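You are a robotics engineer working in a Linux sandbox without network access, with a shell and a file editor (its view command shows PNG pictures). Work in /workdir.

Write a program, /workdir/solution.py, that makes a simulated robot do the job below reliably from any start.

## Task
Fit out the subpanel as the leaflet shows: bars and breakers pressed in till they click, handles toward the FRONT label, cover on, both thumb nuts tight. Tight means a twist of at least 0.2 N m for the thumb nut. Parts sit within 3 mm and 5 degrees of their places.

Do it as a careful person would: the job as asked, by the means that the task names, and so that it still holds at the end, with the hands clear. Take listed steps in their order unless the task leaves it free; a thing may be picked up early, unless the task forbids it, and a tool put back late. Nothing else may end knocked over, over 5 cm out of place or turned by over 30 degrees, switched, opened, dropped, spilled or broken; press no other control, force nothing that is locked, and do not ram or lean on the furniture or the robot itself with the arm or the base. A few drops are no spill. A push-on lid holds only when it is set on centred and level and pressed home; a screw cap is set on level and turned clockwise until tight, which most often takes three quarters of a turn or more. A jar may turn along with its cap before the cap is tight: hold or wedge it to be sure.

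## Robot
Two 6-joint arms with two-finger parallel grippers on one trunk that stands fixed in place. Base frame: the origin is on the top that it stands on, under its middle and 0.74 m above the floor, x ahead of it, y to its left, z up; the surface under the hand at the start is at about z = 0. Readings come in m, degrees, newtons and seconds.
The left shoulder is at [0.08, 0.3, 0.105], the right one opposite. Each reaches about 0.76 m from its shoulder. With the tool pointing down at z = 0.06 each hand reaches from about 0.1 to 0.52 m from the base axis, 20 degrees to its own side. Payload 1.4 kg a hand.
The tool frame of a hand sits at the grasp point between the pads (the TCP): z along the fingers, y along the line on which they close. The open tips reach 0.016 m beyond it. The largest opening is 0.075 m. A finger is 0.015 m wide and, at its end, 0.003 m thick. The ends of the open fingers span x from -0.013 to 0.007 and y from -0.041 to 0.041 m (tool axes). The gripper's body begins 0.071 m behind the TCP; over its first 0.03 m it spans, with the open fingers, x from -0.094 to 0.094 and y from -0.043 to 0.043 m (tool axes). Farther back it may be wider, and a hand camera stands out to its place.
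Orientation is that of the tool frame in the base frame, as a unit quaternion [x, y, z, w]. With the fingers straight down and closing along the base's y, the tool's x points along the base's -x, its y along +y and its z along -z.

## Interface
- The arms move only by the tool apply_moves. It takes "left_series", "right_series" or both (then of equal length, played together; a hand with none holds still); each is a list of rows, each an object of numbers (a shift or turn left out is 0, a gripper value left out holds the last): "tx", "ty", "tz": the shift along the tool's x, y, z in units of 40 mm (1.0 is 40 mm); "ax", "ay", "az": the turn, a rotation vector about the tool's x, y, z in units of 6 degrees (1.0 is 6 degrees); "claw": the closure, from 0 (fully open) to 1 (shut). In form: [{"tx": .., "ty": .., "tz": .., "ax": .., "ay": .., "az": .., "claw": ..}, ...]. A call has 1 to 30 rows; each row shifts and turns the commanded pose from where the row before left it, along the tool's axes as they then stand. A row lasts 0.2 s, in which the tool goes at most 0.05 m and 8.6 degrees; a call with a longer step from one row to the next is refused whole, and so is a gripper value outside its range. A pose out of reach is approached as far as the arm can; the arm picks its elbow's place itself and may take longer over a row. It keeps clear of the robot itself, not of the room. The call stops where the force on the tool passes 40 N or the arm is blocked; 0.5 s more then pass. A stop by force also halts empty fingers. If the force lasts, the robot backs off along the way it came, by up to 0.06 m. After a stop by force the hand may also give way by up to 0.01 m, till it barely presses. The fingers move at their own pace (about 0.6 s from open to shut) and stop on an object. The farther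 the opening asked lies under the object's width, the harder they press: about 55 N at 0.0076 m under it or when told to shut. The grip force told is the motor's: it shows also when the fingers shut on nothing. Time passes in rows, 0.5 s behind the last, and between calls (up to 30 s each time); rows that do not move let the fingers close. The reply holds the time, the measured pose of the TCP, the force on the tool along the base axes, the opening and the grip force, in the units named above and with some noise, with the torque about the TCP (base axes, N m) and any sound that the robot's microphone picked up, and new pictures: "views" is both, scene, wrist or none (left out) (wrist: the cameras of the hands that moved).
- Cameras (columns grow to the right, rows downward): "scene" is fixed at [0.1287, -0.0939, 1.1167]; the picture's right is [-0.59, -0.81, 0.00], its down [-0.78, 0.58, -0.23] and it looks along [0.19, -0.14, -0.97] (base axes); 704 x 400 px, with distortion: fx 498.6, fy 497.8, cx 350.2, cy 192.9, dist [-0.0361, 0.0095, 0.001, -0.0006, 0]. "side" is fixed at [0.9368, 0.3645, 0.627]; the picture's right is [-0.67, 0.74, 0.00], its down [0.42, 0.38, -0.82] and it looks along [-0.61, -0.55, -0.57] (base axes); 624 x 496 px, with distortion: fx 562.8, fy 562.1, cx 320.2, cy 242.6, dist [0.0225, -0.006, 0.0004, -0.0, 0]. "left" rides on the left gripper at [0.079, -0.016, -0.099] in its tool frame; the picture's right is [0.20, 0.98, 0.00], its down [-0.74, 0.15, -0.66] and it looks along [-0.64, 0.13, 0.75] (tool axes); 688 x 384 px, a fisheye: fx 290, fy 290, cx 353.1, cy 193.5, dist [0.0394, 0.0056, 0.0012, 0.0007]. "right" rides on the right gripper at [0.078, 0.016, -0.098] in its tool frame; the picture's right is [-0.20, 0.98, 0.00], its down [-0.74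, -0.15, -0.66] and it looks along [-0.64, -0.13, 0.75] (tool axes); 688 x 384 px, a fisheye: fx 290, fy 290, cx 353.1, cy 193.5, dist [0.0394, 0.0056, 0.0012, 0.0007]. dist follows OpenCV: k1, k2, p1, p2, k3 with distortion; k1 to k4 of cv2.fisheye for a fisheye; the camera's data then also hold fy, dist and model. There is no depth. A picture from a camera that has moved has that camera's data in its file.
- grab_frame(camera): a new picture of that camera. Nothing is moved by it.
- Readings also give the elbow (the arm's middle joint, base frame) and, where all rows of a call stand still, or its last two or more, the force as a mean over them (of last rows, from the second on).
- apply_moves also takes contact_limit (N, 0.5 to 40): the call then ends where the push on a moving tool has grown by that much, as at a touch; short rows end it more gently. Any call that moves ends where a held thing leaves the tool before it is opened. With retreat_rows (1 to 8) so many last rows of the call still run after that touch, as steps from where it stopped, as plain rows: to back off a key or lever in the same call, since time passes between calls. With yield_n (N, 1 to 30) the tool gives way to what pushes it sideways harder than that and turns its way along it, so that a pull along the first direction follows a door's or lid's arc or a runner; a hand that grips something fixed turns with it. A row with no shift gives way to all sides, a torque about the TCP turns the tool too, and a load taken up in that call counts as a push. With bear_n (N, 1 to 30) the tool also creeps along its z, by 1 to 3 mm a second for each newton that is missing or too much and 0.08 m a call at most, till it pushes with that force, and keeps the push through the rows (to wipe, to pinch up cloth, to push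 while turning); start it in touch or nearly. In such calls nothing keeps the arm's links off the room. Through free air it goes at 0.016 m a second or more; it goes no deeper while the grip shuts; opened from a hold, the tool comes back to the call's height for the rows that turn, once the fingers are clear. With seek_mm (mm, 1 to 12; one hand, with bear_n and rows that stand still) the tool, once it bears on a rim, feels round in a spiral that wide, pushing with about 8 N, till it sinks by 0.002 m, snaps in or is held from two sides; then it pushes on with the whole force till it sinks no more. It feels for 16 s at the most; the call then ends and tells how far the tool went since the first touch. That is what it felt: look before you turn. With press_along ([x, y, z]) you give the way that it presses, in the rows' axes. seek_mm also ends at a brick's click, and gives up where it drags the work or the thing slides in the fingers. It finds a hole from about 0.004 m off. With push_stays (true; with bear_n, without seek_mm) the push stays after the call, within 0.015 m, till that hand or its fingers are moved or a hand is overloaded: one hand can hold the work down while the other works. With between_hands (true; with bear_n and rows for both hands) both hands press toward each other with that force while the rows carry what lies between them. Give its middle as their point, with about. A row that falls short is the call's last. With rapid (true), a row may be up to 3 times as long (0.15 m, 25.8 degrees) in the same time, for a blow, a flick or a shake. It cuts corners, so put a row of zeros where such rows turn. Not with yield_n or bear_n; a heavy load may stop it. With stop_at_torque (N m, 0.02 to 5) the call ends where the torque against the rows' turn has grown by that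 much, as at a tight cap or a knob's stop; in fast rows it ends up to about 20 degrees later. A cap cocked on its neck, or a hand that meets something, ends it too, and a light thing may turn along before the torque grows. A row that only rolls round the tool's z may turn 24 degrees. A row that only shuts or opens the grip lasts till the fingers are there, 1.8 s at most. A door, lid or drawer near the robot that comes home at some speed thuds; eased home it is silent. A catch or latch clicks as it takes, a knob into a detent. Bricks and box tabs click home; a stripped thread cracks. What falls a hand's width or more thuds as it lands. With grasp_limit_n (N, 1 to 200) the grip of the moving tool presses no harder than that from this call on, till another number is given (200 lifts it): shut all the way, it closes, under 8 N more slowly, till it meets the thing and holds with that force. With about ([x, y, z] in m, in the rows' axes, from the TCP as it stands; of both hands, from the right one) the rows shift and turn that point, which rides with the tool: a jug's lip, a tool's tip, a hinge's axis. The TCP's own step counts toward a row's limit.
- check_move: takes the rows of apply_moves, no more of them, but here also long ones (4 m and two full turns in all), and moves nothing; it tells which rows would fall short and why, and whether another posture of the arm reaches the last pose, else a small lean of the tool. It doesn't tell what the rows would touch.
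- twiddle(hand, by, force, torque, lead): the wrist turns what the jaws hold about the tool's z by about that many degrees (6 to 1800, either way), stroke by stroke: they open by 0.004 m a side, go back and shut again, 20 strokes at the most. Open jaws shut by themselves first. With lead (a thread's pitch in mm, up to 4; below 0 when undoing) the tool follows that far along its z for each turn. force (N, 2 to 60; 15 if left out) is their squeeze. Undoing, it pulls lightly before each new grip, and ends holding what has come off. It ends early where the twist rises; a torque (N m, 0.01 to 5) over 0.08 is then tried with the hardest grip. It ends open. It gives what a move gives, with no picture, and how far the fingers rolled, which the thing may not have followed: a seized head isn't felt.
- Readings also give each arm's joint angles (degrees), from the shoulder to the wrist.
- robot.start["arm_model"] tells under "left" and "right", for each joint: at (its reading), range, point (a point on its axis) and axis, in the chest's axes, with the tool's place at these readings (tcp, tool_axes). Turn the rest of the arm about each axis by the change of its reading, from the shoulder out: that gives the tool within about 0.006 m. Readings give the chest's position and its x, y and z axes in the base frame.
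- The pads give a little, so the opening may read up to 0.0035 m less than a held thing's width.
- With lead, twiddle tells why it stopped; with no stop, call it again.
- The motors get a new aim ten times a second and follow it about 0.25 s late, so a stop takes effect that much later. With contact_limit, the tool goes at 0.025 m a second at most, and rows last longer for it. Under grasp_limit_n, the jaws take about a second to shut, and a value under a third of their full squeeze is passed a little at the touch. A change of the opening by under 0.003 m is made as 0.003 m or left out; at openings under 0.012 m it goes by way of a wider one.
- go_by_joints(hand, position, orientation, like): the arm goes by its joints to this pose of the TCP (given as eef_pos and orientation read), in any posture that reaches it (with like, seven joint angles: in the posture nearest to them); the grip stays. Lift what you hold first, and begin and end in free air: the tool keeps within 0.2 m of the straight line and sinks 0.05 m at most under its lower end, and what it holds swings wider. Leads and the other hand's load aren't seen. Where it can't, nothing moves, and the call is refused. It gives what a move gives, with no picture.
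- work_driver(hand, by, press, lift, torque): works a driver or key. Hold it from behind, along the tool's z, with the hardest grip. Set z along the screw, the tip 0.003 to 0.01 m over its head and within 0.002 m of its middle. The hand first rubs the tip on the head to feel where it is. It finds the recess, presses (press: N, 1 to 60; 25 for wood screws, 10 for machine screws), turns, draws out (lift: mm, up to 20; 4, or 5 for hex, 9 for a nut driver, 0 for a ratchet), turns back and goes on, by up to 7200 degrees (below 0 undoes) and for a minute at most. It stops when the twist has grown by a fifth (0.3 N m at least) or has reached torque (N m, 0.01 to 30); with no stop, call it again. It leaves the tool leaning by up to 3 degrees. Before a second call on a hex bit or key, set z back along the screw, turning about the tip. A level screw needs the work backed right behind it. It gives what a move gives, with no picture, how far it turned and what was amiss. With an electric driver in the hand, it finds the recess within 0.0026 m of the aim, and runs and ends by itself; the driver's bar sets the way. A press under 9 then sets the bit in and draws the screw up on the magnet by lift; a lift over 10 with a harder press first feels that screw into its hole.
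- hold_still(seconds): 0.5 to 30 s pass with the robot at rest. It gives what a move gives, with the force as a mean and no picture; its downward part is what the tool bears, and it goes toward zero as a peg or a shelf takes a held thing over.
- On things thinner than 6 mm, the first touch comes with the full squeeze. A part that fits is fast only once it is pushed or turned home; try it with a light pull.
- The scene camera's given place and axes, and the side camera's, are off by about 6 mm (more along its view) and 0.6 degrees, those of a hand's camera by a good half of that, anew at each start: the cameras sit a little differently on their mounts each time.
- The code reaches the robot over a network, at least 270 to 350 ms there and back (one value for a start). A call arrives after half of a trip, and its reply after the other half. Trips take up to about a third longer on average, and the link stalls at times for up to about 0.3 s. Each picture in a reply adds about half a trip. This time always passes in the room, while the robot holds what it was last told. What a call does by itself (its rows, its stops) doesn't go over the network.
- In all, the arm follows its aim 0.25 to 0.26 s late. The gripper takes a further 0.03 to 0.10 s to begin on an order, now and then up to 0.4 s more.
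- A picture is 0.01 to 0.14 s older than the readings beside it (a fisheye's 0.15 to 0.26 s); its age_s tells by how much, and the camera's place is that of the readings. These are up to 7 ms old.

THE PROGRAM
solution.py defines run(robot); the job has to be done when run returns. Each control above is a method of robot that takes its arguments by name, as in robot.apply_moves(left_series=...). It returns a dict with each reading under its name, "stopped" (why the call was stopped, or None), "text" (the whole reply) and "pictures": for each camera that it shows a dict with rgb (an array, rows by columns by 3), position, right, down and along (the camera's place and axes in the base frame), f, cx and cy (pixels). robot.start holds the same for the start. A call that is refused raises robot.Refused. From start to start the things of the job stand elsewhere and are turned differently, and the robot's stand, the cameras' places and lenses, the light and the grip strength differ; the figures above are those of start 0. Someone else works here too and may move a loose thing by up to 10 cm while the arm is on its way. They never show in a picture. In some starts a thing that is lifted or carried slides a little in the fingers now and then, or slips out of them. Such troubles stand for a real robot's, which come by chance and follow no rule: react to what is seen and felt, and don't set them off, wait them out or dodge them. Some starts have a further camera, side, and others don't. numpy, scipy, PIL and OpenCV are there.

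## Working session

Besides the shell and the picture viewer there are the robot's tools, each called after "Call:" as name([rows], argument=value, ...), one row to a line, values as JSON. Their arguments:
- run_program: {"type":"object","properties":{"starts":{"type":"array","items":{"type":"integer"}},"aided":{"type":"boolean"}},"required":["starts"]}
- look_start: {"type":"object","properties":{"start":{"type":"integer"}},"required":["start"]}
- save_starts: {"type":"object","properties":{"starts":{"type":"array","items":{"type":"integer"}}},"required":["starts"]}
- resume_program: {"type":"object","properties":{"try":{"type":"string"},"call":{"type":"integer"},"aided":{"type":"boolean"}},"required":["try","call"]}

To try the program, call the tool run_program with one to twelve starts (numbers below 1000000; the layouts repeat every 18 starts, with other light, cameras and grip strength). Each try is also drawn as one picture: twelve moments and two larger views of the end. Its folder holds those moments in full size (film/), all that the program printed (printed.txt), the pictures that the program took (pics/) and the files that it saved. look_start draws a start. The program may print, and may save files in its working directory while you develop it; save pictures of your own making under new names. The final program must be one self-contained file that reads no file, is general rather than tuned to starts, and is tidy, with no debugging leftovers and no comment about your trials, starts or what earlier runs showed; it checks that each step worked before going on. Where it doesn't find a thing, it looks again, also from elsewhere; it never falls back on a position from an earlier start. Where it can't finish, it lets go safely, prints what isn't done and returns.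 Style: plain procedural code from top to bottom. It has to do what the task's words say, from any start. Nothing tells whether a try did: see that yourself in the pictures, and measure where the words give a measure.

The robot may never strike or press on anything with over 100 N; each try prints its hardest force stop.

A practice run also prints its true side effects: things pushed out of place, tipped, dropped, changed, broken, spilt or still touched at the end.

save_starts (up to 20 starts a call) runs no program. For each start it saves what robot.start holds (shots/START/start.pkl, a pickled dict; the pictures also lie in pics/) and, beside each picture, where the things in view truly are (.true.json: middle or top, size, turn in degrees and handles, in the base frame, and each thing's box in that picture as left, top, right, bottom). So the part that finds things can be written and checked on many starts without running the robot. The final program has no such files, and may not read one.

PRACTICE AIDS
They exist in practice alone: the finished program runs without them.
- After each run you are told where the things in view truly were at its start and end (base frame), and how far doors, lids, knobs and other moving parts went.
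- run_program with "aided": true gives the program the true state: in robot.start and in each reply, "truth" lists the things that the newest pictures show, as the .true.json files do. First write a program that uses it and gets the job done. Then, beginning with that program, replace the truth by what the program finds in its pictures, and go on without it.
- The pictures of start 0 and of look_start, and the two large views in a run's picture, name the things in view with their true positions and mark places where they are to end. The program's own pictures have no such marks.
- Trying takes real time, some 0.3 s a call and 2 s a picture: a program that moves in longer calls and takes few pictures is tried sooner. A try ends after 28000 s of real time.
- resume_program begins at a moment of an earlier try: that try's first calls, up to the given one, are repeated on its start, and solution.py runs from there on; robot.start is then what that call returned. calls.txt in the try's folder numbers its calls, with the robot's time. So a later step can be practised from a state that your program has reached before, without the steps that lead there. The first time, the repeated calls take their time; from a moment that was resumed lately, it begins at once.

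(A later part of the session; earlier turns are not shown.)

```bash
cd /workdir && cat src/90_main.py src/75_planning.py
```

```text
# ---------------------------------------------------------------- the job

PATIENCE = 24  # moves in a row that may pass without a part getting into its seat


def next_plan():
    """A plan for a part that has fallen onto others, for one that is due, or for one that stands in its way."""
    fallen = [part for part in loose_parts() if part["fallen"]]
    due = [part for part in loose_parts() if is_due(part)]
    others = [part for part in loose_parts() if not is_due(part) and part["kind"] != "cover"]
    near = [part for part in others if any(apart(where(part), where(d))[0] < 0.11 for d in due)]
    return choose_plan(fallen) or makeshift_plan(fallen) or choose_plan(due) or choose_plan(near) or makeshift_plan(due)


def deliver(robot, arm):
    """Take the held part to its seat, or set it down so that it is easier to fetch for that."""
    goal = choose_goal(arm)
    if not goal["seat"]:
        set_down(robot, arm, goal["pose"])
        return
    tries = len(goal["seat"]["failures"])
    goal["aside"] = shift(*circle(0.001 * (tries > 1), 7)[3 * tries % 7])  # in case the camera keeps erring one way
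    goal["seat"]["failures"].append((arm["hand"], grasp_in_use(arm)["number"]))
    if goal["seat"]["kind"] == "nut":
        start_nut(robot, arm, goal)
        tighten(robot, arm, goal["seat"])
    else:
        fit_in(robot, arm, goal)


def advance(robot):
    """Do the next thing that the job needs."""
    if not room["surveyed"] or not enclosure():
        survey(robot)
    if not enclosure():
        raise Setback("the enclosure is not found")
    loose_nuts = [seat for seat in seats if seat["part"] and not seat["done"]]
    if loose_nuts:
        tighten(robot, return_to_nut(robot, loose_nuts[0]), loose_nuts[0])
        return
    if not any(arm["holds"] for arm in arms.values()):
        plan = next_plan()
        if plan is None:
            for part in filter(is_due, loose_parts()):
                refute(part)
            room["surveyed"] = False
            raise Setback("no part that is due is found within reach")
        pick(robot, plan)
    deliver(robot, next(arm for arm in arms.values() if arm["holds"]))


def draw_back(robot):
    """Get the hands clear of whatever they were working on."""
    for arm in arms.values():
        if not is_parked(arm):
            move(robot, arm, arm["joints"], load=UNLOADED)
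            if not arm["holds"]:
                send(robot, arm, [], claw=claw_for(arm["width"] + 0.012), still=2, grasp_limit_n=FULL_GRIP)
            lift(robot, arm, max(0.02, 0.13 - where(arm)[Z, 3]))
            if arm["holds"]:
                look(robot, arm, [arm["holds"]])


def attempt(robot, action, *arguments):
    """Carry out an action and tell whether it went through."""
    try:
        action(robot, *arguments)
    except (Setback, ValueError, robot.Refused) as trouble:
        print("Setback:", trouble)
        return False
    return True


def work(robot):
    idle = 0
    while idle < PATIENCE and not all(seat["done"] for seat in seats):
        done = sum(seat["done"] for seat in seats)
        if not attempt(robot, advance):
            attempt(robot, draw_back)
        idle = 0 if sum(seat["done"] for seat in seats) > done else idle + 1


def run(robot):
    set_up(robot.start)
    seats[:] = list_seats()
    room["fixed"] = np.full(MAP_SIZE, TALL, np.float32)
    for hand, arm in arms.items():
        sight(robot.start["pictures"][hand], cameras[hand], arm)
    work(robot)
    for arm in arms.values():
        if arm["holds"]:
            attempt(robot, set_down, arm, arm["holds"]["taken from"])
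        attempt(robot, park, arm)
    undone = [seat["kind"] for seat in seats if not seat["done"]]
    print("Not done: " + ", ".join(undone) if undone else "The subpanel is fitted out.")


# ---------------------------------------------------------------- planning
# A part goes to its seat at once where one grasp suits both ends. Else it is first set down, turned,
# tipped up or nearer, as often as it takes.

BAR_CORNER = np.array([0.04, 0.0049, 0.0])
BAR_PITCH, BAR_ROLL = 7, 20
SKEWS = np.array([0.0, -6, 6, -12, 12, -18, 18])
PINCH = shift(z=0.011)  # where the fingertips bear, in the tool frame
STOP_COST = 1.2
PLAYS = (0.008, 0.012, 0.017)  # how much wider than a part the fingers may open where there is little room


def is_due(part):
    """Whether a part belongs to the leaflet's first unfinished step."""
    step = min(seat["step"] for seat in seats if not seat["done"])
    return any(seat["kind"] == part["kind"] and seat["step"] == step for seat in seats)


def tipped(goal, pitch, roll, inset=(0, 0, 0), yaw=0.0):
    """A bar's pose in the enclosure, tipped about its leading corner, which lies so far inside and over its place."""
    signs = goal["corner"]
    corner = BAR_CORNER * signs
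    return (goal["seat"]["pose"] @ shift(*corner + np.multiply(inset, (0, 0, 1) - signs))
            @ spin(Z, yaw * signs[X] * signs[Y]) @ spin(Y, pitch * signs[X]) @ spin(X, -roll * signs[Y])
            @ shift(*-corner) @ goal["turn"])


def way_in(goal):
    """Poses in the enclosure through which a part has to pass."""
    pose, kind = goal["pose"], goal["seat"]["kind"]
    if kind in BARS:
        return [pose, *(tipped(goal, BAR_PITCH, BAR_ROLL, (0.003, 0.003, rise)) for rise in (0, 0.02))]
    if kind == "nut":
        return [shift(z=0.025) @ pose, *(pose @ spin(Z, -np.arange(30.0, 121, 30)))]
    return [pose, shift(z=0.06 if kind in PAINT else 0.03) @ pose]


def seat_goals(part):
    """The open seats for a part, each with every turn in which it may sit there.

    A bar may go in with either end first; the signs of its leading corner say which. That corner faces the breakers.
    """
    turns = {"nut": range(0, 360, 30), "brass": (0, 180), "silver": (0, 180)}.get(part["kind"], (0,))
    if part["kind"] == "cover":
        turns = (180 * ((inv(where(enclosure())) @ where(part))[X, X] < 0),)
    return [{"seat": seat, "turn": spin(Z, turn), "pose": seat["pose"] @ spin(Z, turn),
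             "corner": np.array([end, -np.sign(seat["pose"][Y, 3]), 0.0])}
            for seat in seats if seat["kind"] == part["kind"] and not seat["part"]
            for turn in turns for end in ((1, -1) if part["kind"] in BARS else (1,))]


def resting_places(part):
    """Poses in which a part could be set down: on free spots among places where things have been seen to stand."""
    ground = np.array(room["ground"] + [shoulder(hand)[:2] for hand in SIDE])
    table = widen(draw_blocks([np.c_[ground, np.ones(len(ground))]]), 0.03) > 0
    clearance = cv2.distanceTransform((table & (height_map(part) == 0)).astype(np.uint8), cv2.DIST_L2, 5) * CELL
    spots = places_around((0.33, 0), (0.2, 0.7), 0.01)
    reach = reach_to(spots)
    merits = np.minimum(clearance[cells(spots)], 0.09) - norm(spots - where(part)[:2, 3], axis=1) / 20
    merits[(clearance[cells(spots)] < part["shape"]["radius"] + 0.008) | (reach < 0.15) | (reach > 0.45)] = -1
    for other in loose_parts():
        merits[(norm(spots - where(other)[:2, 3], axis=1) < 0.13) & is_due(other) & (not is_due(part))] = -1
    for spot in room["shunned"]:
        merits[norm(spots - spot, axis=1) < 0.04] = -1
    chosen = []
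    while len(chosen) < 30 and merits.max() > -1:
        chosen.append(spots[merits.argmax()])
        merits[norm(spots - chosen[-1], axis=1) < 0.045] = -1
    return np.array([shift(*spot) @ spin(Z, yaw) @ stance for spot in chosen for yaw in range(0, 360, 20)
                     for stance in STANCES[part["kind"]]]).reshape(-1, 4, 4)


def obstacles(part):
    """Height maps with ever wider margins, each with the cost of cutting into it."""
    heights = height_map(part)
    maps = [(widen(heights, margin), price) for margin, price in ((0.003, np.inf), (0.007, 0.8), (0.014, 0.3))]
    return maps + [(widen(heights * (heights > TALL + 0.01), 0.04), 2.0)]


def tool_costs(arm, poses, points, maps, elbow_room=0.015):
    """What it costs to have the hand at these poses: more where it is cramped, infinite where it can't be."""
    costs = np.where(np.abs(poses[:, Z, Y]) < 0.35, np.arccos(np.clip(-poses[:, Z, Z], -1, 1)) / 2, np.inf)
    costs[poses[:, Z, 3] + (poses[:, Z, :3] @ points.T).min(1) < 0.001] = np.inf
    fine = np.flatnonzero(np.isfinite(costs))
    if len(fine):
        joints = joints_for(arm, poses[fine])
        spare = room_in_joints(joints)
        costs[fine] += np.where(spare > 1.5, 0.008 * np.maximum(12 - spare, 0) ** 2, np.inf)
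        fine, joints = fine[spare > 1.5], joints[spare > 1.5]
        spare = self_clearance(arm, joints, points) - elbow_room
        costs[fine] += np.where(spare > 0, 70 * np.maximum(0.02 - spare, 0), np.inf)
        for heights, price in maps:
            gaps = np.minimum(headroom(heights, poses[fine], points), arm_headroom(arm, joints, heights))
            costs[fine[gaps < 0.001]] += price
    return costs


def table_costs(arm, grasp, poses, maps):
    """What it costs to take up or set down a part at each of these poses with a grasp."""
    tools, points = poses @ grasp["pose"], hand_points(arm["hand"], grasp["opening"])
    return tool_costs(arm, tools.reshape(-1, 4, 4), points, maps).reshape(tools.shape[:-2])


def seat_costs(arm, grasp, goals, maps):
    """What it costs to put a part into each of these seats with a grasp."""
    if not grasp["final"] or not goals:
        return np.full(len(goals), np.inf)
    poses = where(enclosure()) @ np.array([way_in(goal) for goal in goals])
    points = hand_points(arm["hand"], grasp["width"])
    costs = tool_costs(arm, poses.reshape(-1, 4, 4) @ grasp["pose"], points[points[:, Z] < -0.03], maps, -0.005)
    reach = norm(poses[:, 0, :2, 3] - shoulder(arm["hand"])[:2], axis=1)
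    tried = [penalty(goal["seat"], arm, grasp) for goal in goals]
    return costs.reshape(len(goals), -1).max(1) + 2 * np.abs(reach - 0.25) + tried + 1.5 * grasp["steep"]


def penalty(subject, arm, grasp):
    """What speaks against an arm and a grasp, where they have failed with this part or seat before."""
    return sum(0.3 + 0.6 * (number == grasp["number"]) for hand, number in subject["failures"] if hand == arm["hand"])


def skewed(grasp):
    """The grasp, and the same with the fingers leaning sideways, which reaches farther."""
    return grasp["pose"] @ PINCH @ spin(X, SKEWS) @ shift(z=-np.abs(SKEWS) * 1e-4) @ inv(PINCH)


def is_thin(grasp):
    """Whether shutting the fingers rolls a part into line with them."""
    return grasp["width"] < 0.02


def leaning(part, poses, lean):
    """Poses on the table in which a part is tipped by so much, and drops back when it is let go."""
    poses = poses @ shift(*part["shape"]["middle"]) @ spin(Y, lean) @ shift(*-part["shape"]["middle"])
    return shift(z=-transform(poses, part["shape"]["points"])[..., Z].min(-1)) @ poses


def prospects(part, maps, at_once):
    """What is left to do with a part: from each way of holding it, with or without a stop, and from each stop.

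    The hand can't turn a nut by a whole quarter on the table, so a nut may be let go a little short of its stance.
    """
    goals = seat_goals(part)
    ways = [(arm, grasp) for arm in arms.values() for grasp in GRASPS[part["kind"]] if grasp["final"] or not at_once]
    places = np.zeros((0, 4, 4)) if at_once else resting_places(part)
    leans = np.array([0, -15, 15] if part["kind"] == "nut" else [0])
    stops = np.concatenate([leaning(part, places, lean) for lean in leans])
    resting = np.array([table_costs(arm, grasp, stops, maps) for arm, grasp in ways])
    onward = seating = np.array([seat_costs(arm, grasp, goals, maps).min(initial=np.inf) for arm, grasp in ways])
    for _ in range(4):
        from_places = (resting[:, :len(places)] + onward[:, None]).min(0)
        from_stops = (STOP_COST + from_places + np.abs(leans)[:, None] / 30).ravel()
        stopping = (resting + from_stops).min(1, initial=np.inf)
        onward = np.minimum(seating, stopping)
    return {"ways": ways, "seating": seating, "stopping": stopping, "stops": stops, "from stops": from_stops}


def plan_for(part, at_once):
    """The cheapest way to begin with a part: the arm, the grasp, how the fingers lean and, for a nut, the side."""
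    maps = obstacles(part)
    ahead = prospects(part, maps, at_once)
    sides = spin(Z, np.arange(0.0, 360, 15 if part["kind"] == "nut" else 360))
    totals = []
    for (arm, grasp), seating, stopping in zip(ahead["ways"], ahead["seating"], ahead["stopping"]):
        straight = (is_thin(grasp) | (np.abs(SKEWS) < 10)) & is_due(part)
        taking = table_costs(arm, {**grasp, "pose": skewed(grasp)}, where(part) @ sides[:, None], maps)
        totals.append(taking + np.abs(SKEWS) / 12 + 2 * penalty(part, arm, grasp) + 0.3 * is_parked(arm)
                      + np.where(straight, min(seating, stopping), stopping))
    way, side, skew = np.unravel_index(np.argmin(totals), np.shape(totals))
    arm, grasp = ahead["ways"][way]
    return {"cost": np.min(totals), "part": part, "arm": arm, "grasp": grasp, "approach": skewed(grasp)[skew],
            "side": sides[side]}


def makeshifts(part, arm, grasp, play, maps, random):
    """Ways to begin with a part, by a grasp that is shifted, leaned and narrowed at random, that all but fit."""
    shape, grasp = part["shape"], {**grasp, "opening": min(grasp["width"] + play, 0.075)}
    changes = random.normal(size=(4, 200)) * random.random(200)
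    x, z, tilt, skew = changes * np.c_[[shape["radius"] / 2, shape["radius"] / 3, 20, 35 if is_thin(grasp) else 12]]
    pinches = grasp["pose"] @ PINCH @ shift(x, 0, z) @ spin(Y, tilt)
    hold = depths_inside(shape, transform(pinches, np.outer((-1, 1), (0, grasp["width"] / 2 - 0.003, 0)))).min(1)
    poses, points = pinches @ spin(X, skew) @ inv(PINCH), hand_points(arm["hand"], grasp["opening"])
    tools = where(part) @ poses
    costs = tool_costs(arm, tools, points, maps[3:]) + penalty(part, arm, grasp) + norm(changes, axis=0) / 2
    for k in np.flatnonzero(np.isfinite(costs) & (hold > -0.001)):
        gap, wide_gap = (min(headroom(heights, tools[k, None], points)[0], 0.002) for heights, _ in maps[:2])
        clear = -depths_inside(shape, transform(poses[k], points)).max()
        if clear > 0.004 and gap > -0.004:
            comfort = 400 * min(hold[k], 0.003) + 500 * gap + 100 * max(wide_gap, -0.015) + 300 * min(clear, 0.008)
            yield {"cost": costs[k] - comfort, "part": part, "arm": arm, "grasp": grasp, "approach": poses[k],
                   "side": np.eye(4)}


def makeshift_plan(parts):
    """The plan for one of these parts where they are so hemmed in that no proper grasp fits; or None."""
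    plans = []
    for part in parts:
        random, maps = np.random.default_rng(len(part["failures"]) + len(room["refuted"])), obstacles(part)
        ahead, maps = prospects(part, maps, at_once=False), [(height_map(part), 0.0), *maps]
        for ((arm, grasp), stopping), play in itertools.product(zip(ahead["ways"], ahead["stopping"]), PLAYS):
            if np.isfinite(stopping):
                plans += [{**plan, "cost": plan["cost"] + stopping / 4}
                          for plan in makeshifts(part, arm, grasp, play, maps, random)]
    return min(plans, key=lambda plan: plan["cost"], default=None)


def choose_plan(parts):
    """The plan to follow next for one of these parts; None if no hand can get at any of them."""
    for at_once, limit in ((True, STOP_COST + 0.3), (False, np.inf)):
        best = min((plan_for(part, at_once) for part in parts), key=lambda plan: plan["cost"], default=None)
        if best and best["cost"] < limit:
            return best
    return None


def grasp_in_use(arm):
    """The grasp as the part truly lies in the fingers; it is final only if it is close to one that is."""
    pose = inv(arm["holds"]["pose"])
    misses = [np.hypot(*np.divide(apart(pose, grasp["pose"]), (0.008, 14))) for grasp in GRASPS[arm["holds"]["kind"]]]
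    nearest = GRASPS[arm["holds"]["kind"]][np.argmin(misses)]
    return {**nearest, "pose": pose, "final": nearest["final"] and min(misses) < 1}


def choose_goal(arm):
    """Where to take the held part: a seat with its turn, or else a pose on the table."""
    part, grasp = arm["holds"], grasp_in_use(arm)
    goals, maps = seat_goals(part) if is_due(part) else [], obstacles(part)
    costs = seat_costs(arm, grasp, goals, maps)
    if costs.min(initial=np.inf) > STOP_COST:
        ahead = prospects(part, maps, at_once=False)
        goals += [{"seat": None, "pose": stop} for stop in ahead["stops"]]
        costs = np.r_[costs, table_costs(arm, grasp, ahead["stops"], maps) + np.minimum(ahead["from stops"], 50)]
    if np.isfinite(costs.min(initial=np.inf)):
        return goals[costs.argmin()]
    return {"seat": None, "pose": part["taken from"]}
```

```bash
cd /workdir && cat src/50_room.py src/55_motion.py src/60_grasps.py
```

```text
# ---------------------------------------------------------------- room to move in

CELL = 0.002
MAP_CORNER = np.array([-0.3, -0.9])
MAP_SIZE = (560, 860)
room = {"fixed": np.zeros(MAP_SIZE, np.float32), "depth in clutter": np.zeros(MAP_SIZE, np.float32),
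        "calibrated": False, "surveyed": False,
        "ground": [],  # places where things have been seen to stand
        "shunned": [],  # places where setting a part down has failed
        "in vain": [],  # places where a look found nothing
        "refuted": []}  # kinds and places of finds that a closer look did not bear out


def cells(points):
    """Map indices under points."""
    index = np.rint(np.nan_to_num((points[..., :2] - MAP_CORNER) / CELL)).astype(int)
    return np.clip(index[..., 0], 0, MAP_SIZE[0] - 1), np.clip(index[..., 1], 0, MAP_SIZE[1] - 1)


def draw_blocks(blocks):
    """Height map of convex blocks, each given by its corners."""
    heights = np.zeros(MAP_SIZE, np.float32)
    for corners in sorted(blocks, key=lambda c: c[:, Z].max()):
        footprint = cv2.convexHull(np.rint((corners[:, :2] - MAP_CORNER)[:, ::-1] / CELL * 16).astype(np.int32))
        cv2.fillConvexPoly(heights, footprint, float(corners[:, Z].max()), shift=4)
    return heights


def pillar(place, radius, height):
    """The corners of a round block."""
    return np.c_[circle(radius, 12) + place, np.full(12, height)]


def widen(heights, radius):
    size = 2 * round(radius / CELL) + 1
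    return cv2.dilate(heights, cv2.getStructuringElement(cv2.MORPH_ELLIPSE, (size, size)))


def map_things(without=None):
    """The heights of the known things."""
    blocks = []
    for thing in things:
        if thing is not without and not thing["lost"] and not is_held(thing):
            pose = where(thing)
            blocks += [transform(pose, s["points"]) for s in thing["shape"]["solids"]]
    return draw_blocks(blocks)


def height_map(without=None):
    """The heights of all that stands on the table."""
    return np.maximum(room["fixed"], map_things(without))


def is_held(thing):
    return any(arm["holds"] is thing for arm in arms.values())


def hand_points(hand, width):
    """Points, in the tool frame, on the fingers, the gripper's body, its motor and its camera."""
    depths = [section[0] for section in FINGER_SECTIONS]
    points = []
    for z in (15.9, 10, 3, -4, -11, -18, -25, -32, -39, -45):
        x0, x1, y0, y1 = (np.interp(-z, np.negative(depths), [section[i][j] for section in FINGER_SECTIONS])
                          for i in (1, 2) for j in (0, 1))
        rim = [(x, y1) for x in np.linspace(x0, x1, int((x1 - x0) / 18) + 2)] + [(x0, y0)] * (z < -20)
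        points += [(x, s * (500 * width + y), z) for x, y in rim for s in (-1, 1)]
    points += [(x, s * (500 * width + y), -51)
               for x in (-96, -87, -78, -69, -45, -20, 7) for y in (3, 13, 24) for s in (-1, 1)]
    points += itertools.product((-94, -41, 12), np.linspace(-45, 45, 7), (-71,))
    points += itertools.product((-94, -60), (-45, 0, 45), (-101,))
    points += [(a - 44, b, z) for a, b in circle(38, 8) for z in (-130, -165, -200)]
    points += itertools.product((66, 98), -16 * SIDE[hand] + np.array([-15, 15]), (-88, -122))
    points += [(x, -10 * SIDE[hand], -104) for x in (15, 40)]
    return np.array(points) / 1000


def part_points(shape):
    """Points spread along a shape's longer edges."""
    points = []
    for a, b in shape["edges"]:
        if norm(b - a) > 0.008:
            points += list(np.linspace(a, b, int(norm(b - a) / 0.02) + 2))
    return np.array(points)[np.unique(np.round(np.array(points) / 0.008), axis=0, return_index=True)[1]]


def load_points(arm, width):
    """Points, in the tool frame, on a hand and on what it holds."""
    part = arm["holds"]
    held = transform(part["pose"], part_points(part["shape"])) if part else np.zeros((0, 3))
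    return np.r_[hand_points(arm["hand"], width), held]


def headroom(heights, poses, points):
    """For each pose, the least height of the points over what is under them."""
    placed = transform(poses, points)
    return (placed[..., Z] - heights[cells(placed)]).min(-1)


def arm_headroom(arm, joints, heights):
    """The same for the arm, from its shoulder to its wrist."""
    chain = links(arm["hand"], joints)
    spine = np.concatenate([np.linspace(chain[k][..., :3, 3], chain[k + 1][..., :3, 3], count)
                            for k, count in ((1, 5), (2, 7), (3, 2))])
    placed = np.concatenate([spine + side * chain[0][..., :3, Y] for side in (-0.025, 0.025)])
    outside = norm(placed[..., :2] - shoulder(arm["hand"])[:2], axis=-1) > 0.12
    return np.where(outside, placed[..., Z] - 0.04 - heights[cells(placed)], 1.0).min(0)


def self_clearance(arm, joints, points):
    """How much farther the hand's points are from the upper arm and the shoulder than the robot demands."""
    chain = links(arm["hand"], joints)
    x, y, z = np.moveaxis(transform(inv(chain[1]) @ chain[-1], points), -1, 0)
    along = np.clip(z, 0, UPPER_ARM)
    return (np.sqrt(x * x + y * y + (z - along) ** 2) - 0.058 + 0.2 * np.minimum(along, 0.1)).min(-1)


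def raised(arm, pose, rise):
    """Joint readings with the tool so much higher, leaning outward only as far as it must; None if it can't be."""
    outward = pose[:2, 3] - shoulder(arm["hand"])[:2]
    heading = spin(Z, np.degrees(np.arctan2(outward[1], outward[0])))
    leans = heading @ spin(Y, -np.arange(0.0, min(60, 1 + 900 * rise), 1.5)) @ inv(heading)
    joints = joints_for(arm, shift(*pose[:3, 3] + (0, 0, rise)) @ leans @ shift(*-pose[:3, 3]) @ pose)
    fine = np.flatnonzero(room_in_joints(joints) > (1.5 if rise else -2))
    return joints[fine[0]] if len(fine) else None


def between(start, end, step=0.015, turn=4.0):
    """Poses along the straight way from one pose to another, without the first."""
    distance, angle = apart(start, end)
    twist = to_twist(inv(start) @ end)
    count = int(max(distance / step, angle / turn)) + 1
    return np.array([start @ from_twist(twist * k / count) for k in range(1, count + 1)])


def swing(start, end):
    """Joint readings along the straight way between two of them."""
    return np.linspace(start, end, int((np.abs(end - start) / (2, 2, 2, 4, 4, 6)).max()) + 2)


def room_along(arm, way, heights, points):
    """The least room that the arm and its load have on a way."""
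    return min(headroom(heights, tool_at(arm, way), points).min(), arm_headroom(arm, way, heights).min(),
               0.015 + self_clearance(arm, way, points).min())


def column(arm, pose, rise):
    """Joint readings for the tool ever higher over a pose, from this rise on, as far as the joints allow."""
    steps = (raised(arm, pose, height) for height in np.arange(rise, 0.36, 0.015))
    return list(itertools.takewhile(lambda joints: joints is not None, steps))


def level_way(arm, up, down, heights, points):
    """A way up one column, straight across and down the other, as low as is safe; with the room on it."""
    levels = [tool_at(arm, np.array(steps))[:, Z, 3] for steps in (up, down)]
    best, best_room = None, -np.inf
    for level in np.arange(min(levels[0][0], levels[1][0]), 0.4, 0.015):
        i, j = (np.abs(steps - level).argmin() for steps in levels)
        across = swing(up[i], down[j])
        spare = room_along(arm, across, heights, points)
        if spare > best_room:
            best, best_room = [*up[:i], *across, *down[:j][::-1]], spare
        if best_room > 0.02:
            break
    return best, best_room


def detour(arm, up, down, heights, points):
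    """The same by way of a posture aside, for where something tall is in the way."""
    middle = (up[0] + down[0]) / 2
    middle[1:5] = 5, 90, 55, 0
    asides = middle + np.random.default_rng(0).uniform(-1, 1, (100, 6)) * (35, 30, 35, 30, 25, 40)
    best, best_room = None, -np.inf
    for aside in asides[(room_in_joints(asides) > 3) & (tool_at(arm, asides)[:, Z, 3] < 0.35)]:
        if best_room < min(0.02, room_along(arm, aside[None], heights, points)):
            rooms = [[min(room_along(arm, swing(joints, aside), heights, points), 0.021) for joints in steps[::2]]
                     for steps in (up, down)]
            i, j = (2 * np.argmax(spares) for spares in rooms)
            if min(map(max, rooms)) > best_room:
                best = [*up[:i], *swing(up[i], aside), *swing(aside, down[j]), *down[:j][::-1]]
                best_room = min(map(max, rooms))
    return best, best_room


def find_way(arm, goal, rise=0.0):
    """Joint readings that take the tool up, across and down to so much above a goal; None if no way is clear."""
    up, down = column(arm, where(arm), 0.0), column(arm, goal, rise)
    heights, points = height_map(), load_points(arm, arm["width"])
    for margin, planner in itertools.product((0.016, 0.006), (level_way, detour)) if up and down else ():
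        way, spare = planner(arm, up, down, widen(heights, margin), points)
        if spare > 0.004:
            return np.array(way[1:])
    return None


# ---------------------------------------------------------------- moving

UNLOADED = np.zeros(6)
DOWNWARD = np.array([0, 0, -1.0, 0, 0, 0])


class Setback(Exception):
    """A step did not go as planned."""


def claw_for(width):
    return float(np.clip(1 - width / 0.075, 0, 1))


def keep_above(place, radius):
    """Leave room for a stray part around a place till the table has been surveyed again."""
    room.update(fixed=np.maximum(room["fixed"], draw_blocks([pillar(place, radius, 0.1)])), surveyed=False)


def lose(thing):
    """Give up a thing's place."""
    keep_above(where(thing)[:2, 3], 0.13 + thing["shape"]["radius"])
    for other in things:
        other["lost"] |= other is thing or other["parent"] is thing
    for arm in arms.values():
        if arm["holds"] is thing:
            arm["holds"], thing["fell at"] = None, where(thing)[:2, 3]
            reset_frame(thing, None, where(thing), MODEL_ERROR)


def last_place(thing):
    """Where a lost thing left the fingers or, if it didn't, where it was last thought to be."""
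    return thing.get("fell at", where(thing)[:2, 3])


def follow(arm, reply):
    """Take in a reply. Where the robot has dropped the pose that it was told, aim on from where it stands."""
    take_readings(reply)
    if reply["stopped"]:
        arm.update(aim=read_tool(reply, arm["hand"]), adrift=True)
    elif "out of reach" in reply["text"]:
        arm.update(aim=forward(arm["hand"], arm["joints"] + arm["sag"]), adrift=True)
    for sound in re.findall("snap|click|pop", " ".join(re.findall("heard:.*", reply["text"]))):
        arm["latched"] = sound != "pop"
    if arm["holds"] and arm["width"] < 0.5 * arm["grasp"]["width"]:
        lose(arm["holds"])
        raise Setback("a part has slipped out of the fingers")


def send(robot, arm, aims, claw=None, still=0, **options):
    """Command the tool through these poses, one row each. Returns the last reply."""
    rows = []
    for aim in [*aims, *[aims[-1] if len(aims) else arm["aim"]] * still]:
        twist = to_twist(inv(arm["aim"]) @ aim)
        rows.append(dict(zip(("tx", "ty", "tz", "ax", "ay", "az"),
                             map(float, np.r_[twist[:3] / 0.04, np.degrees(twist[3:]) / 6]))))
        arm["aim"] = aim
    if claw is not None:
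        rows[0]["claw"] = claw
    while rows:
        now, rows = rows[:30], rows[30:]
        reply = robot.apply_moves(**{arm["hand"] + "_series": now}, **options)
        follow(arm, reply)
        if reply["stopped"] or "out of reach" in reply["text"]:
            break
    return reply


def paced(arm, commands, step):
    """Poses for joint commands, spaced evenly by at most a step a row and eased at both ends."""
    start = inverse(arm["hand"], arm["aim"])
    path = np.r_[[start if np.isfinite(start).all() else arm["joints"]], commands]
    path = np.concatenate([path[:1]] + [np.linspace(a, b, int(np.abs(b - a).max() / 3) + 2)[1:]
                                        for a, b in zip(path, path[1:])])
    poses = forward(arm["hand"], path)
    moves = np.array([apart(a, b) for a, b in zip(poses, poses[1:])])
    length = np.r_[0, np.cumsum(np.maximum(moves[:, 0] / step, moves[:, 1] / min(7.5, 400 * step)) + 1e-9)]
    strides = np.r_[0.5, np.ones(int(length[-1])), 0.5, 0.2]
    marks = np.cumsum(strides) / strides.sum() * length[-1]
    return forward(arm["hand"], np.array([np.interp(marks, length, angles) for angles in path.T]).T)


def move(robot, arm, way, step=0.035, load=None, **options):
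    """Take the joints through these readings, making up for their sag and friction.

    With load (force and torque about the TCP in base axes, one or one for each reading) the tool bears on what
    it touches. Without, it is in free air, and how far it falls short is remembered as sag.
    """
    way = np.atleast_2d(way)
    strides = np.diff(np.r_[[arm["joints"]], way], axis=0)
    if not (np.abs(strides) < 90).all():
        raise Setback("a pose is out of reach")
    heading = np.clip(strides / 0.04, -1, 1)
    commands = way + arm["sag"] + STICTION * heading
    if load is not None:
        commands = commands + load @ jacobian(arm["hand"], way[-1]) / STIFFNESS
    commands = np.clip(commands, JOINT_LOW + (0, 0, 15, 0, 0, 0) + 0.3, JOINT_HIGH - 0.3)
    reply = send(robot, arm, paced(arm, commands, step), **options)
    if load is None:
        if reply["stopped"]:
            raise Setback("the arm was stopped on its way: " + str(reply["stopped"]))
        miss = commands[-1] - STICTION * heading[-1] - arm["sag"] - arm["joints"]
        arm["sag"] = np.clip(arm["sag"] + miss * np.abs(heading[-1]) * (np.abs(miss).max() < 5), -5, 5)
        arm["adrift"] |= np.abs(miss).max() > 2.5
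    return reply


def glide(robot, arm, goal, step=0.012, **options):
    """Move the tool straight to a pose."""
    way = joints_for(arm, between(where(arm), goal))
    if room_in_joints(way[-1]) < -2:
        raise Setback("a pose is out of reach")
    return move(robot, arm, way[np.isfinite(way).all(1)], step, **options)


def lift(robot, arm, rise, **options):
    """Raise the tool straight up, leaning it only as far as the joints demand."""
    here = where(arm)
    way = [raised(arm, here, height) for height in np.linspace(0, rise, int(rise / 0.012) + 2)[1:]]
    return move(robot, arm, [joints for joints in way if joints is not None] or arm["joints"], 0.015, **options)


def realign(robot, arm):
    """Tell an arm in free air its aim outright, since a stop leaves that aim known only roughly."""
    aim = arm["aim"]
    try:
        reply = robot.go_by_joints(hand=arm["hand"], position=aim[:3, 3].tolist(), like=list(arm["told"]),
                                   orientation=Rotation.from_matrix(aim[:3, :3]).as_quat().tolist())
    except robot.Refused:
        return
    arm["adrift"] = False
    follow(arm, reply)
    arm["sag"] = np.clip(np.nan_to_num(inverse(arm["hand"], aim) - arm["joints"]), -2, 2)


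def travel(robot, arm, goal, rise=0.0, **options):
    """Take the tool to a pose, or to so much above it, by a way that is clear of everything."""
    if arm["adrift"]:
        realign(robot, arm)
    way = find_way(arm, goal, rise)
    if way is None:
        raise Setback("no clear way was found")
    move(robot, arm, way, **options)
    if apart(where(arm), tool_at(arm, way[-1]))[0] > 0.04:
        raise Setback("the arm did not get to where it was sent")


def slack_of(thing):
    """How far a thing may have slid, in the fingers or on what it rests on, since it was last seen."""
    if is_held(thing):
        return about_tcp(thing["pose"], 3, 0.3, 3, 0.3 if thing["kind"] in BARS else 1, 6, 1)
    turn = 0.01 if is_round(thing["kind"], where(thing)) else 0.25 / thing["shape"]["radius"]
    return on_table(where(thing), 4, turn) + spread(1, 1, 1.5, turn / 4, turn / 4, 0.01)


def is_central(thing, camera):
    """Whether a thing lies well within a hand camera's view."""
    x, y, z = transform(relative(thing, camera)[0], thing["shape"]["middle"])
    return abs(x) < 1.3 * z + thing["shape"]["radius"] / 3 and abs(y) < 0.6 * z + thing["shape"]["radius"] / 3


def look(robot, arm, wanted=()):
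    """Take a picture with the hand's camera and learn from all that it shows. Returns it and the wanted fits."""
    picture = send(robot, arm, [], still=1, views="wrist")["pictures"][arm["hand"]]
    camera = cameras[arm["hand"]]
    if not arm["holds"] and arm["width"] > 0.01:
        sight(picture, camera, arm)
    fits = [sight(picture, camera, thing, slack_of(thing)) for thing in wanted]
    fits = [fit if not fit or fit["good"] else sight(picture, camera, thing, 12 * slack_of(thing))
            for thing, fit in zip(wanted, fits)]
    others = [t for t in things if not t["lost"] and not any(t is w for w in wanted) and is_central(t, camera)]
    others.sort(key=lambda t: norm(relative(t, camera)[0][:3, 3]) / t["shape"]["radius"])
    for thing in others[:4 - len(wanted)]:
        sight(picture, camera, thing)
    return picture, fits


# ---------------------------------------------------------------- grasps and seats

FINGERTIP = 0.0156
BARS = ("brass", "silver")


def depths_inside(shape, points):
    """How deep each point lies in a shape; negative outside."""
    return np.max([-(points @ s["planes"][:, :3].T + s["planes"][:, 3]).max(-1) for s in shape["solids"]], 0)


def grasps_about(kind, pinch, width, tilts, depths, final=-1):
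    """Grasps that close along the y axis of a frame in the part, tilted about it, each as deep as it may go.

    Those tilted by no more than final will do to set the part into its seat.
    """
    grasps, opening = [], min(width + 0.017, 0.075)
    fingers = hand_points("right", opening)
    for tilt, flip in itertools.product(tilts, (0, 180)):
        for depth in depths if abs(tilt) < 20 or kind in PAINT else depths[-1:]:
            pose = pinch @ spin(Y, tilt) @ spin(Z, flip) @ DOWN @ shift(z=depth / 1000 - FINGERTIP)
            if depths_inside(SHAPES[kind], transform(pose, fingers)).max() < -0.0019:
                grasps.append({"pose": pose, "width": width, "opening": opening, "final": abs(tilt) <= final,
                               "steep": abs(tilt) > 15})
                break
    return grasps


def grasps_for(kind):
    steep = [s * t for s in (-1, 1) for t in (10, 20, 30, 36, 42, 48, 55)]
    if kind in PAINT:
        width = 2 * SHAPES[kind]["points"][:, X].max()
        nose = grasps_about(kind, shift(z=0.0505), 0.044, [0, *steep, -70, 70, -90, 90], (8, 7, 6, 5, 4), 0)
        for grasp in nose[:2]:  # higher and off the middle, so that the fingers' flare clears the next breaker
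            grasp["pose"] = grasp["pose"] @ shift(0.0035, 0, -0.0015)
        flanks = grasps_about(kind, shift(z=0.03) @ spin(Z, 90), width, range(-180, 180, 45), (6,))
        for s, (y, height) in itertools.product((-1, 1), ((0.014, 0.056), (0.0315, 0.04), (-0.0315, 0.04))):
            pinch = shift(s * (width / 2 - 0.0118), y, height / 2) @ spin(X, 90) @ spin(Y, s * 90)
            flanks += grasps_about(kind, pinch, height, (0, -25, 25), (5,))
        return nose + flanks
    if kind == "nut":
        return (grasps_about(kind, shift(z=0.01), 0.025, (0, -12, 12, -24, 24, -48, 48, -90, 90), (5, 3), 0)
                + grasps_about(kind, shift(z=0.01), 0.025, (-138, 138, 180), (0,)))
    if kind == "cover":
        return [grasp for y in (-0.0585, 0.0585)
                for grasp in grasps_about(kind, shift(0, y, 0.011), 0.012, (0,), (5,), 0)]
    return (grasps_about(kind, shift(z=0.009), 0.01, [0, *steep, -140, 140, 180], (4, 2), 30)
            + grasps_about(kind, shift(0.0055, 0, 0.0082) @ spin(X, 90), 0.0165,
                           [side + t for side in (0, 180) for t in (0, *steep)], (3, 0)))


def list_seats():
    """Where each part belongs in the enclosure, in the order of the leaflet's steps."""
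    places = [("brass", 0, shift(-0.03, -0.062, 0.0302)), ("silver", 0, shift(0.03, 0.062, 0.0302))]
    slots = 0
    for colour in BREAKER_ROW:
        wide = 2 if colour == "green" else 1
        places.append((colour, 1, shift((slots + wide / 2 - 6) * SLOT_PITCH / 1000, 0, 0.01)))
        slots += wide
    places += [("cover", 2, shift(z=0.052)), *(("nut", 3, shift(s * 0.15, s * 0.064, 0.055)) for s in (-1, 1))]
    return [{"kind": kind, "step": step, "pose": pose, "part": None, "done": False, "failures": []}
            for kind, step, pose in places]


GRASPS = {kind: [{**grasp, "number": number} for number, grasp in enumerate(grasps_for(kind))]
          for kind in SHAPES if kind != "enclosure"}
```

```bash
cd /workdir && cat exp/dr1.py; echo -----; cat exp/f101.py; echo -----; cat exp/f102.py; echo -----; cat exp/f103.py; echo ----; cat dev/resume.py; echo ----; cat dev/drops2.py; ls -la /tmp/*.pkl exp/*.pkl
```

```text
exec(open('/workdir/exp/dr0.py').read().split("if __name__")[0])
def views_of(d,which=range(5),scene=True):
    R=d['R'];V=[]
    if scene:
        R.goto(d['over']);V.append(compare(load(R.M[d['over']]['scene']),cameras['scene']))
    for k in which:
        c,h=d['views'][k];R.goto(c);V.append(compare(load(R.M[c][h]),cameras[h]))
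    part=min((t for t in things if t['kind']==d['kind'] and t['lost']),key=lambda t:norm(where(t)[:3,3]-d['at']))
    return V,part
def true_of(d,pose,part):
    T=[t for c in [v[0] for v in d['views']]+[d['over']] for t in d['R'].C[c][4].get('truth',[]) if kind_of(t)==d['kind']]
    m=transform(pose,part['shape']['middle']);return min((norm(m-t['centre']) for t in T),default=9)
def show(v,part,pose,z=1.3,r=85):
    P=inv(v['eye'])@pose;e=outline(v['picture'],v['scene'],part,P,3);m=project(v['picture'],transform(P,part['shape']['middle']));m=np.clip(m,(r,r),(688-r,384-r))
    if part['kind']=='cover': r=190;z*=85/190;m=np.array([344,192])
    return draw(v['picture'],[dict(pose=P,edges=e,agreed=np.ones(len(e['points'])))],z,(m[0]-r,m[1]-r,m[0]+r,m[1]+r))[:220,:220]
if __name__=='__main__' and sys.argv[0].endswith('dr1.py'):
    ims=[];lab=[];out={}
    for i in map(int,sys.argv[2:]):
        d=ALL[i];V,part=views_of(d);t=time.time();pose,score=likeliest_pose(V,part,where(part)[:2,3])
        print(i,d['kind'],'err %.0f'%(1000*true_of(d,pose,part)),round(score,2),'up',pose[2,:3].round(2),'%.0fs'%(time.time()-t),flush=True)
        best=sorted(V[1:],key=lambda v:-len(outline(v['picture'],v['scene'],part,inv(v['eye'])@pose,3)['points']))
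        ims+=[show(v,part,pose) for v in best[:2]];lab+=[str(i)]*2;pickle.dump(pose,open(f'/workdir/exp/pose_{i}.pkl','wb'))
    mont(ims,8,1,sys.argv[1],lab)
-----
exec(open('/workdir/dev/rp.py').read())
R=Run('041:101');R.goto(25)
P=[t for t in things if t['kind']=='red' and t['lost']][0]
R.goto(28);P=[t for t in things if t.get('fallen')][0];pose=where(P);print(mm(inv(where(enclosure()))@pose))
R.goto(0);ims=[];lab=[]
R.goto(28)
for n in range(13,32):
    for k in range(max(n-1,1),n+1):
        if 'left_eef_pos' in R.C[k][4]: take_readings(R.C[k][4])
    if n not in R.M: continue
    cam,f=next(iter(R.M[n].items()))
    if cam=='scene': continue
    pic=load(f);sight(pic,cameras[cam],enclosure())
    fit=measure(pic,cameras[cam],P)
    if not fit: continue
    m=project(pic,transform(fit['pose'],P['shape']['middle']));r=75;m=np.clip(m,(r*1.3,r),(688-r*1.3,384-r));b=(m[0]-r*1.3,m[1]-r,m[0]+r*1.3,m[1]+r)
    ims+=[draw(pic,[],1.8,b),draw(pic,[fit],1.8,b)];lab+=[f"{n} {fit['support']:.2f} {fit['count']:.0f}"]*2
mont(ims,4,1,'v/m1.png',lab)
-----
exec(open('/workdir/dev/rp.py').read())
R=Run('041:101');R.goto(25)
P=[t for t in things if t['kind']=='red' and t['lost']][0]
views=[]
def at(n):
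    for k in range(max(n-2,1),n+1):
        if 'left_eef_pos' in R.C[k][4]: take_readings(R.C[k][4])
for n in (1,17,19,21,23,25):
    at(n);cam,f=next(iter(R.M[n].items()));pic=load(f)
    if cam!='scene':
        sight(pic,cameras[cam],arms[cam]);sight(pic,cameras[cam],enclosure())
    v=compare(pic,cameras[cam]);views.append({key: v[key] for key in ("picture", "eye", "size", "shown", "depth", "seen", "odd")})
pickle.dump(views,open('/tmp/views101.pkl','wb'))
pose,score=likeliest_pose(views,P,np.array([0.233,-0.153]));print(score,mm(inv(where(enclosure()))@pose),pose[2,:3])
asp=aspects_of(views[-1]['picture'],P['shape'])
E=where(enclosure());print(mm(E))
mid=P['shape']['middle']
for blur in (5,3,1.3):
    soft=[blurred(v,asp['palette'],blur) for v in views]
    print('found',[round(float(agreement(v,asp,pose[None])[0]),2) for v in soft])
    for s in (90,-90):
      for yaw in (0,180):
        T=shift(0.236,-0.159+0.004,0.033)@spin(Z,1+90+yaw)@spin(Y,s)@shift(*-mid)
        C=shift(*np.random.default_rng(0).normal(0,0.002,(3,2000)))@T@random_turns(np.random.default_rng(1),np.full((2000,3),1.5))
        sc=pose_scores(soft,asp,C);b=C[sc.argmax()]
        print(blur,s,yaw,sc.max().round(2),[round(float(agreement(v,asp,b[None])[0]),2) for v in soft],transform(b,mid),b[:3,2])
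-----
exec(open('/workdir/dev/rp.py').read())
R=Run('041:101');R.goto(25);views=pickle.load(open('/tmp/views101.pkl','rb'))
P=[t for t in things if t['kind']=='red' and t['lost']][0];E=where(enclosure());mid=P['shape']['middle']
found=E@from_twist(np.r_[np.array([-155.82,-2.59,45.67])/1000,np.radians([-4.66,106.34,10.84])])
flat=shift(0.235,-0.157,0.033)@spin(Z,1+270)@spin(Y,90)@shift(*-mid)
def wire(v,pose,im,z,col):
    Q=project(v['picture'],transform(inv(v['eye'])@pose,P['shape']['edges']))
    for a,b in (Q+.5)*z: cv2.line(im,tuple(map(int,a)),tuple(map(int,b)),col,1,cv2.LINE_AA)
ims=[];z=2.2
for v in views[1:]:
    m=project(v['picture'],transform(inv(v['eye'])@flat,mid));r=62;m=np.clip(m,(r*1.3,r),(688-r*1.3,384-r));b=[int(z*k) for k in (m[0]-r*1.3,m[1]-r,m[0]+r*1.3,m[1]+r)]
    base=cv2.resize((255*(v['picture']['rgb'][...,::-1]/255.)**.5).astype(np.uint8),None,fx=z,fy=z,interpolation=cv2.INTER_CUBIC)
    a=base.copy();wire(v,found,a,z,(0,255,255));c=base.copy();wire(v,flat,c,z,(255,255,0))
    o=cv2.resize(cv2.cvtColor(np.uint8(255*v['odd'].reshape(v['size'])),cv2.COLOR_GRAY2BGR),None,fx=z,fy=z)
    ims+=[cv2.resize(k[b[1]:b[3],b[0]:b[2]],(354,272)) for k in (base,a,c,o)]
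mont(ims,4,1,'v/m1.png')
----
restore(robot,'/workdir/runs/040_start101/cp_159.pkl')
thing=new_frame(None,shift(0.216,-0.078,0.03)@spin(Z,-88),MODEL_ERROR,kind='red',shape=SHAPES['red'],lost=True,seated=False,failures=[]);thing['fell at']=np.array([0.216,-0.078]);things.append(thing)
_CAP[0]=420
room['surveyed']=False
work(robot)
----
# practice only: let chosen parts fall on their way, to rehearse the recovery
import os as _os
_n=int(_os.getcwd().split('start')[-1])
_PLAN=[{('brass',0):1,('breaker',3):1},{('silver',0):1,('nut',0):1},{('breaker',0):1,('breaker',7):.8},{('breaker',5):1,('cover',0):1},
       {('breaker',9):1,('nut',1):.8},{('breaker',1):.5,('nut',0):.5},{('cover',0):.5,('breaker',10):1},{('green',0):1,('silver',0):.5}][_n%8]
_travel=travel;_COUNT={};_line_up=line_up;_ARMED=[None]
def line_up(robot,arm,*a):
    k=family(arm['holds']['kind']);n=_COUNT[k]=_COUNT.get(k,-1)+1
    _ARMED[0]=_PLAN.pop((k,n),None)
    return _line_up(robot,arm,*a)
def travel(robot,arm,goal,rise=0.,**o):
    if _ARMED[0] and arm['holds']:
        frac,_ARMED[0]=_ARMED[0],None;part=arm['holds']
        way=find_way(arm,goal,rise+.02);k=max(3,int(frac*len(way)))
        move(robot,arm,way[:k-2])
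        try: move(robot,arm,way[k-2:k],claw=claw_for(arm['width']+.012))
        except Setback: pass
        if arm['holds']: lose(part)
        say('== DROPPED',part['kind'],(where(part)[:3,3]*1000).round())
        raise Setback('dropped for practice')
    return _travel(robot,arm,goal,rise,**o)
_CAP[0]=5200
-rw-r--r-- 1 agent agent    166158 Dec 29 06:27 /tmp/fr_28:36.pkl
-rw-r--r-- 1 agent agent    106964 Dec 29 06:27 /tmp/fr_28:37.pkl
-rw-r--r-- 1 agent agent    111225 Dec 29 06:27 /tmp/fr_28:38.pkl
-rw-r--r-- 1 agent agent    225356 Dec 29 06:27 /tmp/fr_28:39.pkl
-rw-r--r-- 1 agent agent    114814 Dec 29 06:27 /tmp/fr_28:40.pkl
-rw-r--r-- 1 agent agent     81459 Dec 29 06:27 /tmp/fr_28:41.pkl
-rw-r--r-- 1 agent agent    963396 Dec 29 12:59 /tmp/map_0.pkl
-rw-r--r-- 1 agent agent    963396 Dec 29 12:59 /tmp/map_1.pkl
-rw-r--r-- 1 agent agent    963396 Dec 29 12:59 /tmp/map_10.pkl
-rw-r--r-- 1 agent agent    963396 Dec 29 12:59 /tmp/map_11.pkl
-rw-r--r-- 1 agent agent    963396 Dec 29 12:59 /tmp/map_12.pkl
-rw-r--r-- 1 agent agent    963396 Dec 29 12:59 /tmp/map_13.pkl
-rw-r--r-- 1 agent agent    963396 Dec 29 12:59 /tmp/map_14.pkl
-rw-r--r-- 1 agent agent    963397 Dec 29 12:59 /tmp/map_15.pkl
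-rw-r--r-- 1 agent agent    963396 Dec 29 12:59 /tmp/map_16.pkl
-rw-r--r-- 1 agent agent    963396 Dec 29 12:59 /tmp/map_17.pkl
-rw-r--r-- 1 agent agent    963396 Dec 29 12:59 /tmp/map_2.pkl
-rw-r--r-- 1 agent agent    963396 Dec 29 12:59 /tmp/map_3.pkl
-rw-r--r-- 1 agent agent    963396 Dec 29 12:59 /tmp/map_4.pkl
-rw-r--r-- 1 agent agent    963396 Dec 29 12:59 /tmp/map_5.pkl
-rw-r--r-- 1 agent agent    963396 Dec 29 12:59 /tmp/map_6.pkl
-rw-r--r-- 1 agent agent    963396 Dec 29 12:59 /tmp/map_7.pkl
-rw-r--r-- 1 agent agent    963396 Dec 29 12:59 /tmp/map_8.pkl
-rw-r--r-- 1 agent agent    963396 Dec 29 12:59 /tmp/map_9.pkl
-rw-r--r-- 1 agent agent 127147627 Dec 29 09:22 /tmp/ot2.pkl
-rw-r--r-- 1 agent agent 145270129 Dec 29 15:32 /tmp/views101.pkl
-rw-r--r-- 1 agent agent       390 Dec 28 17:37 exp/G.pkl
-rw-r--r-- 1 agent agent       502 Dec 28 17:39 exp/G3.pkl
-rw-r--r-- 1 agent agent       323 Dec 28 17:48 exp/GB.pkl
-rw-r--r-- 1 agent agent      6936 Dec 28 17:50 exp/GF.pkl
-rw-r--r-- 1 agent agent    880819 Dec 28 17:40 exp/cal3s.pkl
-rw-r--r-- 1 agent agent      3679 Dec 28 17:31 exp/cams4.pkl
-rw-r--r-- 1 agent agent      3720 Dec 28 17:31 exp/cams4b.pkl
-rw-r--r-- 1 agent agent  42273078 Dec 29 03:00 exp/cov2.pkl
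-rw-r--r-- 1 agent agent       531 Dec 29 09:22 exp/ot1.pkl
-rw-r--r-- 1 agent agent       278 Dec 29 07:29 exp/pose_0.pkl
-rw-r--r-- 1 agent agent       278 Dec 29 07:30 exp/pose_1.pkl
-rw-r--r-- 1 agent agent       278 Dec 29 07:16 exp/pose_10.pkl
-rw-r--r-- 1 agent agent       278 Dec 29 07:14 exp/pose_11.pkl
-rw-r--r-- 1 agent agent       278 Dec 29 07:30 exp/pose_13.pkl
-rw-r--r-- 1 agent agent       278 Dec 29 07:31 exp/pose_14.pkl
-rw-r--r-- 1 agent agent       278 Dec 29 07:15 exp/pose_15.pkl
-rw-r--r-- 1 agent agent       278 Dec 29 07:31 exp/pose_16.pkl
-rw-r--r-- 1 agent agent       278 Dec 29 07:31 exp/pose_17.pkl
-rw-r--r-- 1 agent agent       278 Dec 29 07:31 exp/pose_18.pkl
-rw-r--r-- 1 agent agent       278 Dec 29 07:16 exp/pose_19.pkl
-rw-r--r-- 1 agent agent       278 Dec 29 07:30 exp/pose_2.pkl
-rw-r--r-- 1 agent agent       278 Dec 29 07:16 exp/pose_20.pkl
-rw-r--r-- 1 agent agent       278 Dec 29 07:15 exp/pose_3.pkl
-rw-r--r-- 1 agent agent       278 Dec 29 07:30 exp/pose_4.pkl
-rw-r--r-- 1 agent agent       278 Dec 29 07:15 exp/pose_5.pkl
-rw-r--r-- 1 agent agent       278 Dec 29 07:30 exp/pose_8.pkl
-rw-r--r-- 1 agent agent       278 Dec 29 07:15 exp/pose_9.pkl
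-rw-r--r-- 1 agent agent    222964 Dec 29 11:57 exp/si1a.pkl
-rw-r--r-- 1 agent agent    199183 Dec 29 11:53 exp/si1b.pkl
-rw-r--r-- 1 agent agent    514667 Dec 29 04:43 exp/sv.pkl
-rw-r--r-- 1 agent agent   8221722 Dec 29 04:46 exp/sv_t.pkl
-rw-r--r-- 1 agent agent     10659 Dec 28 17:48 exp/vb.pkl
```

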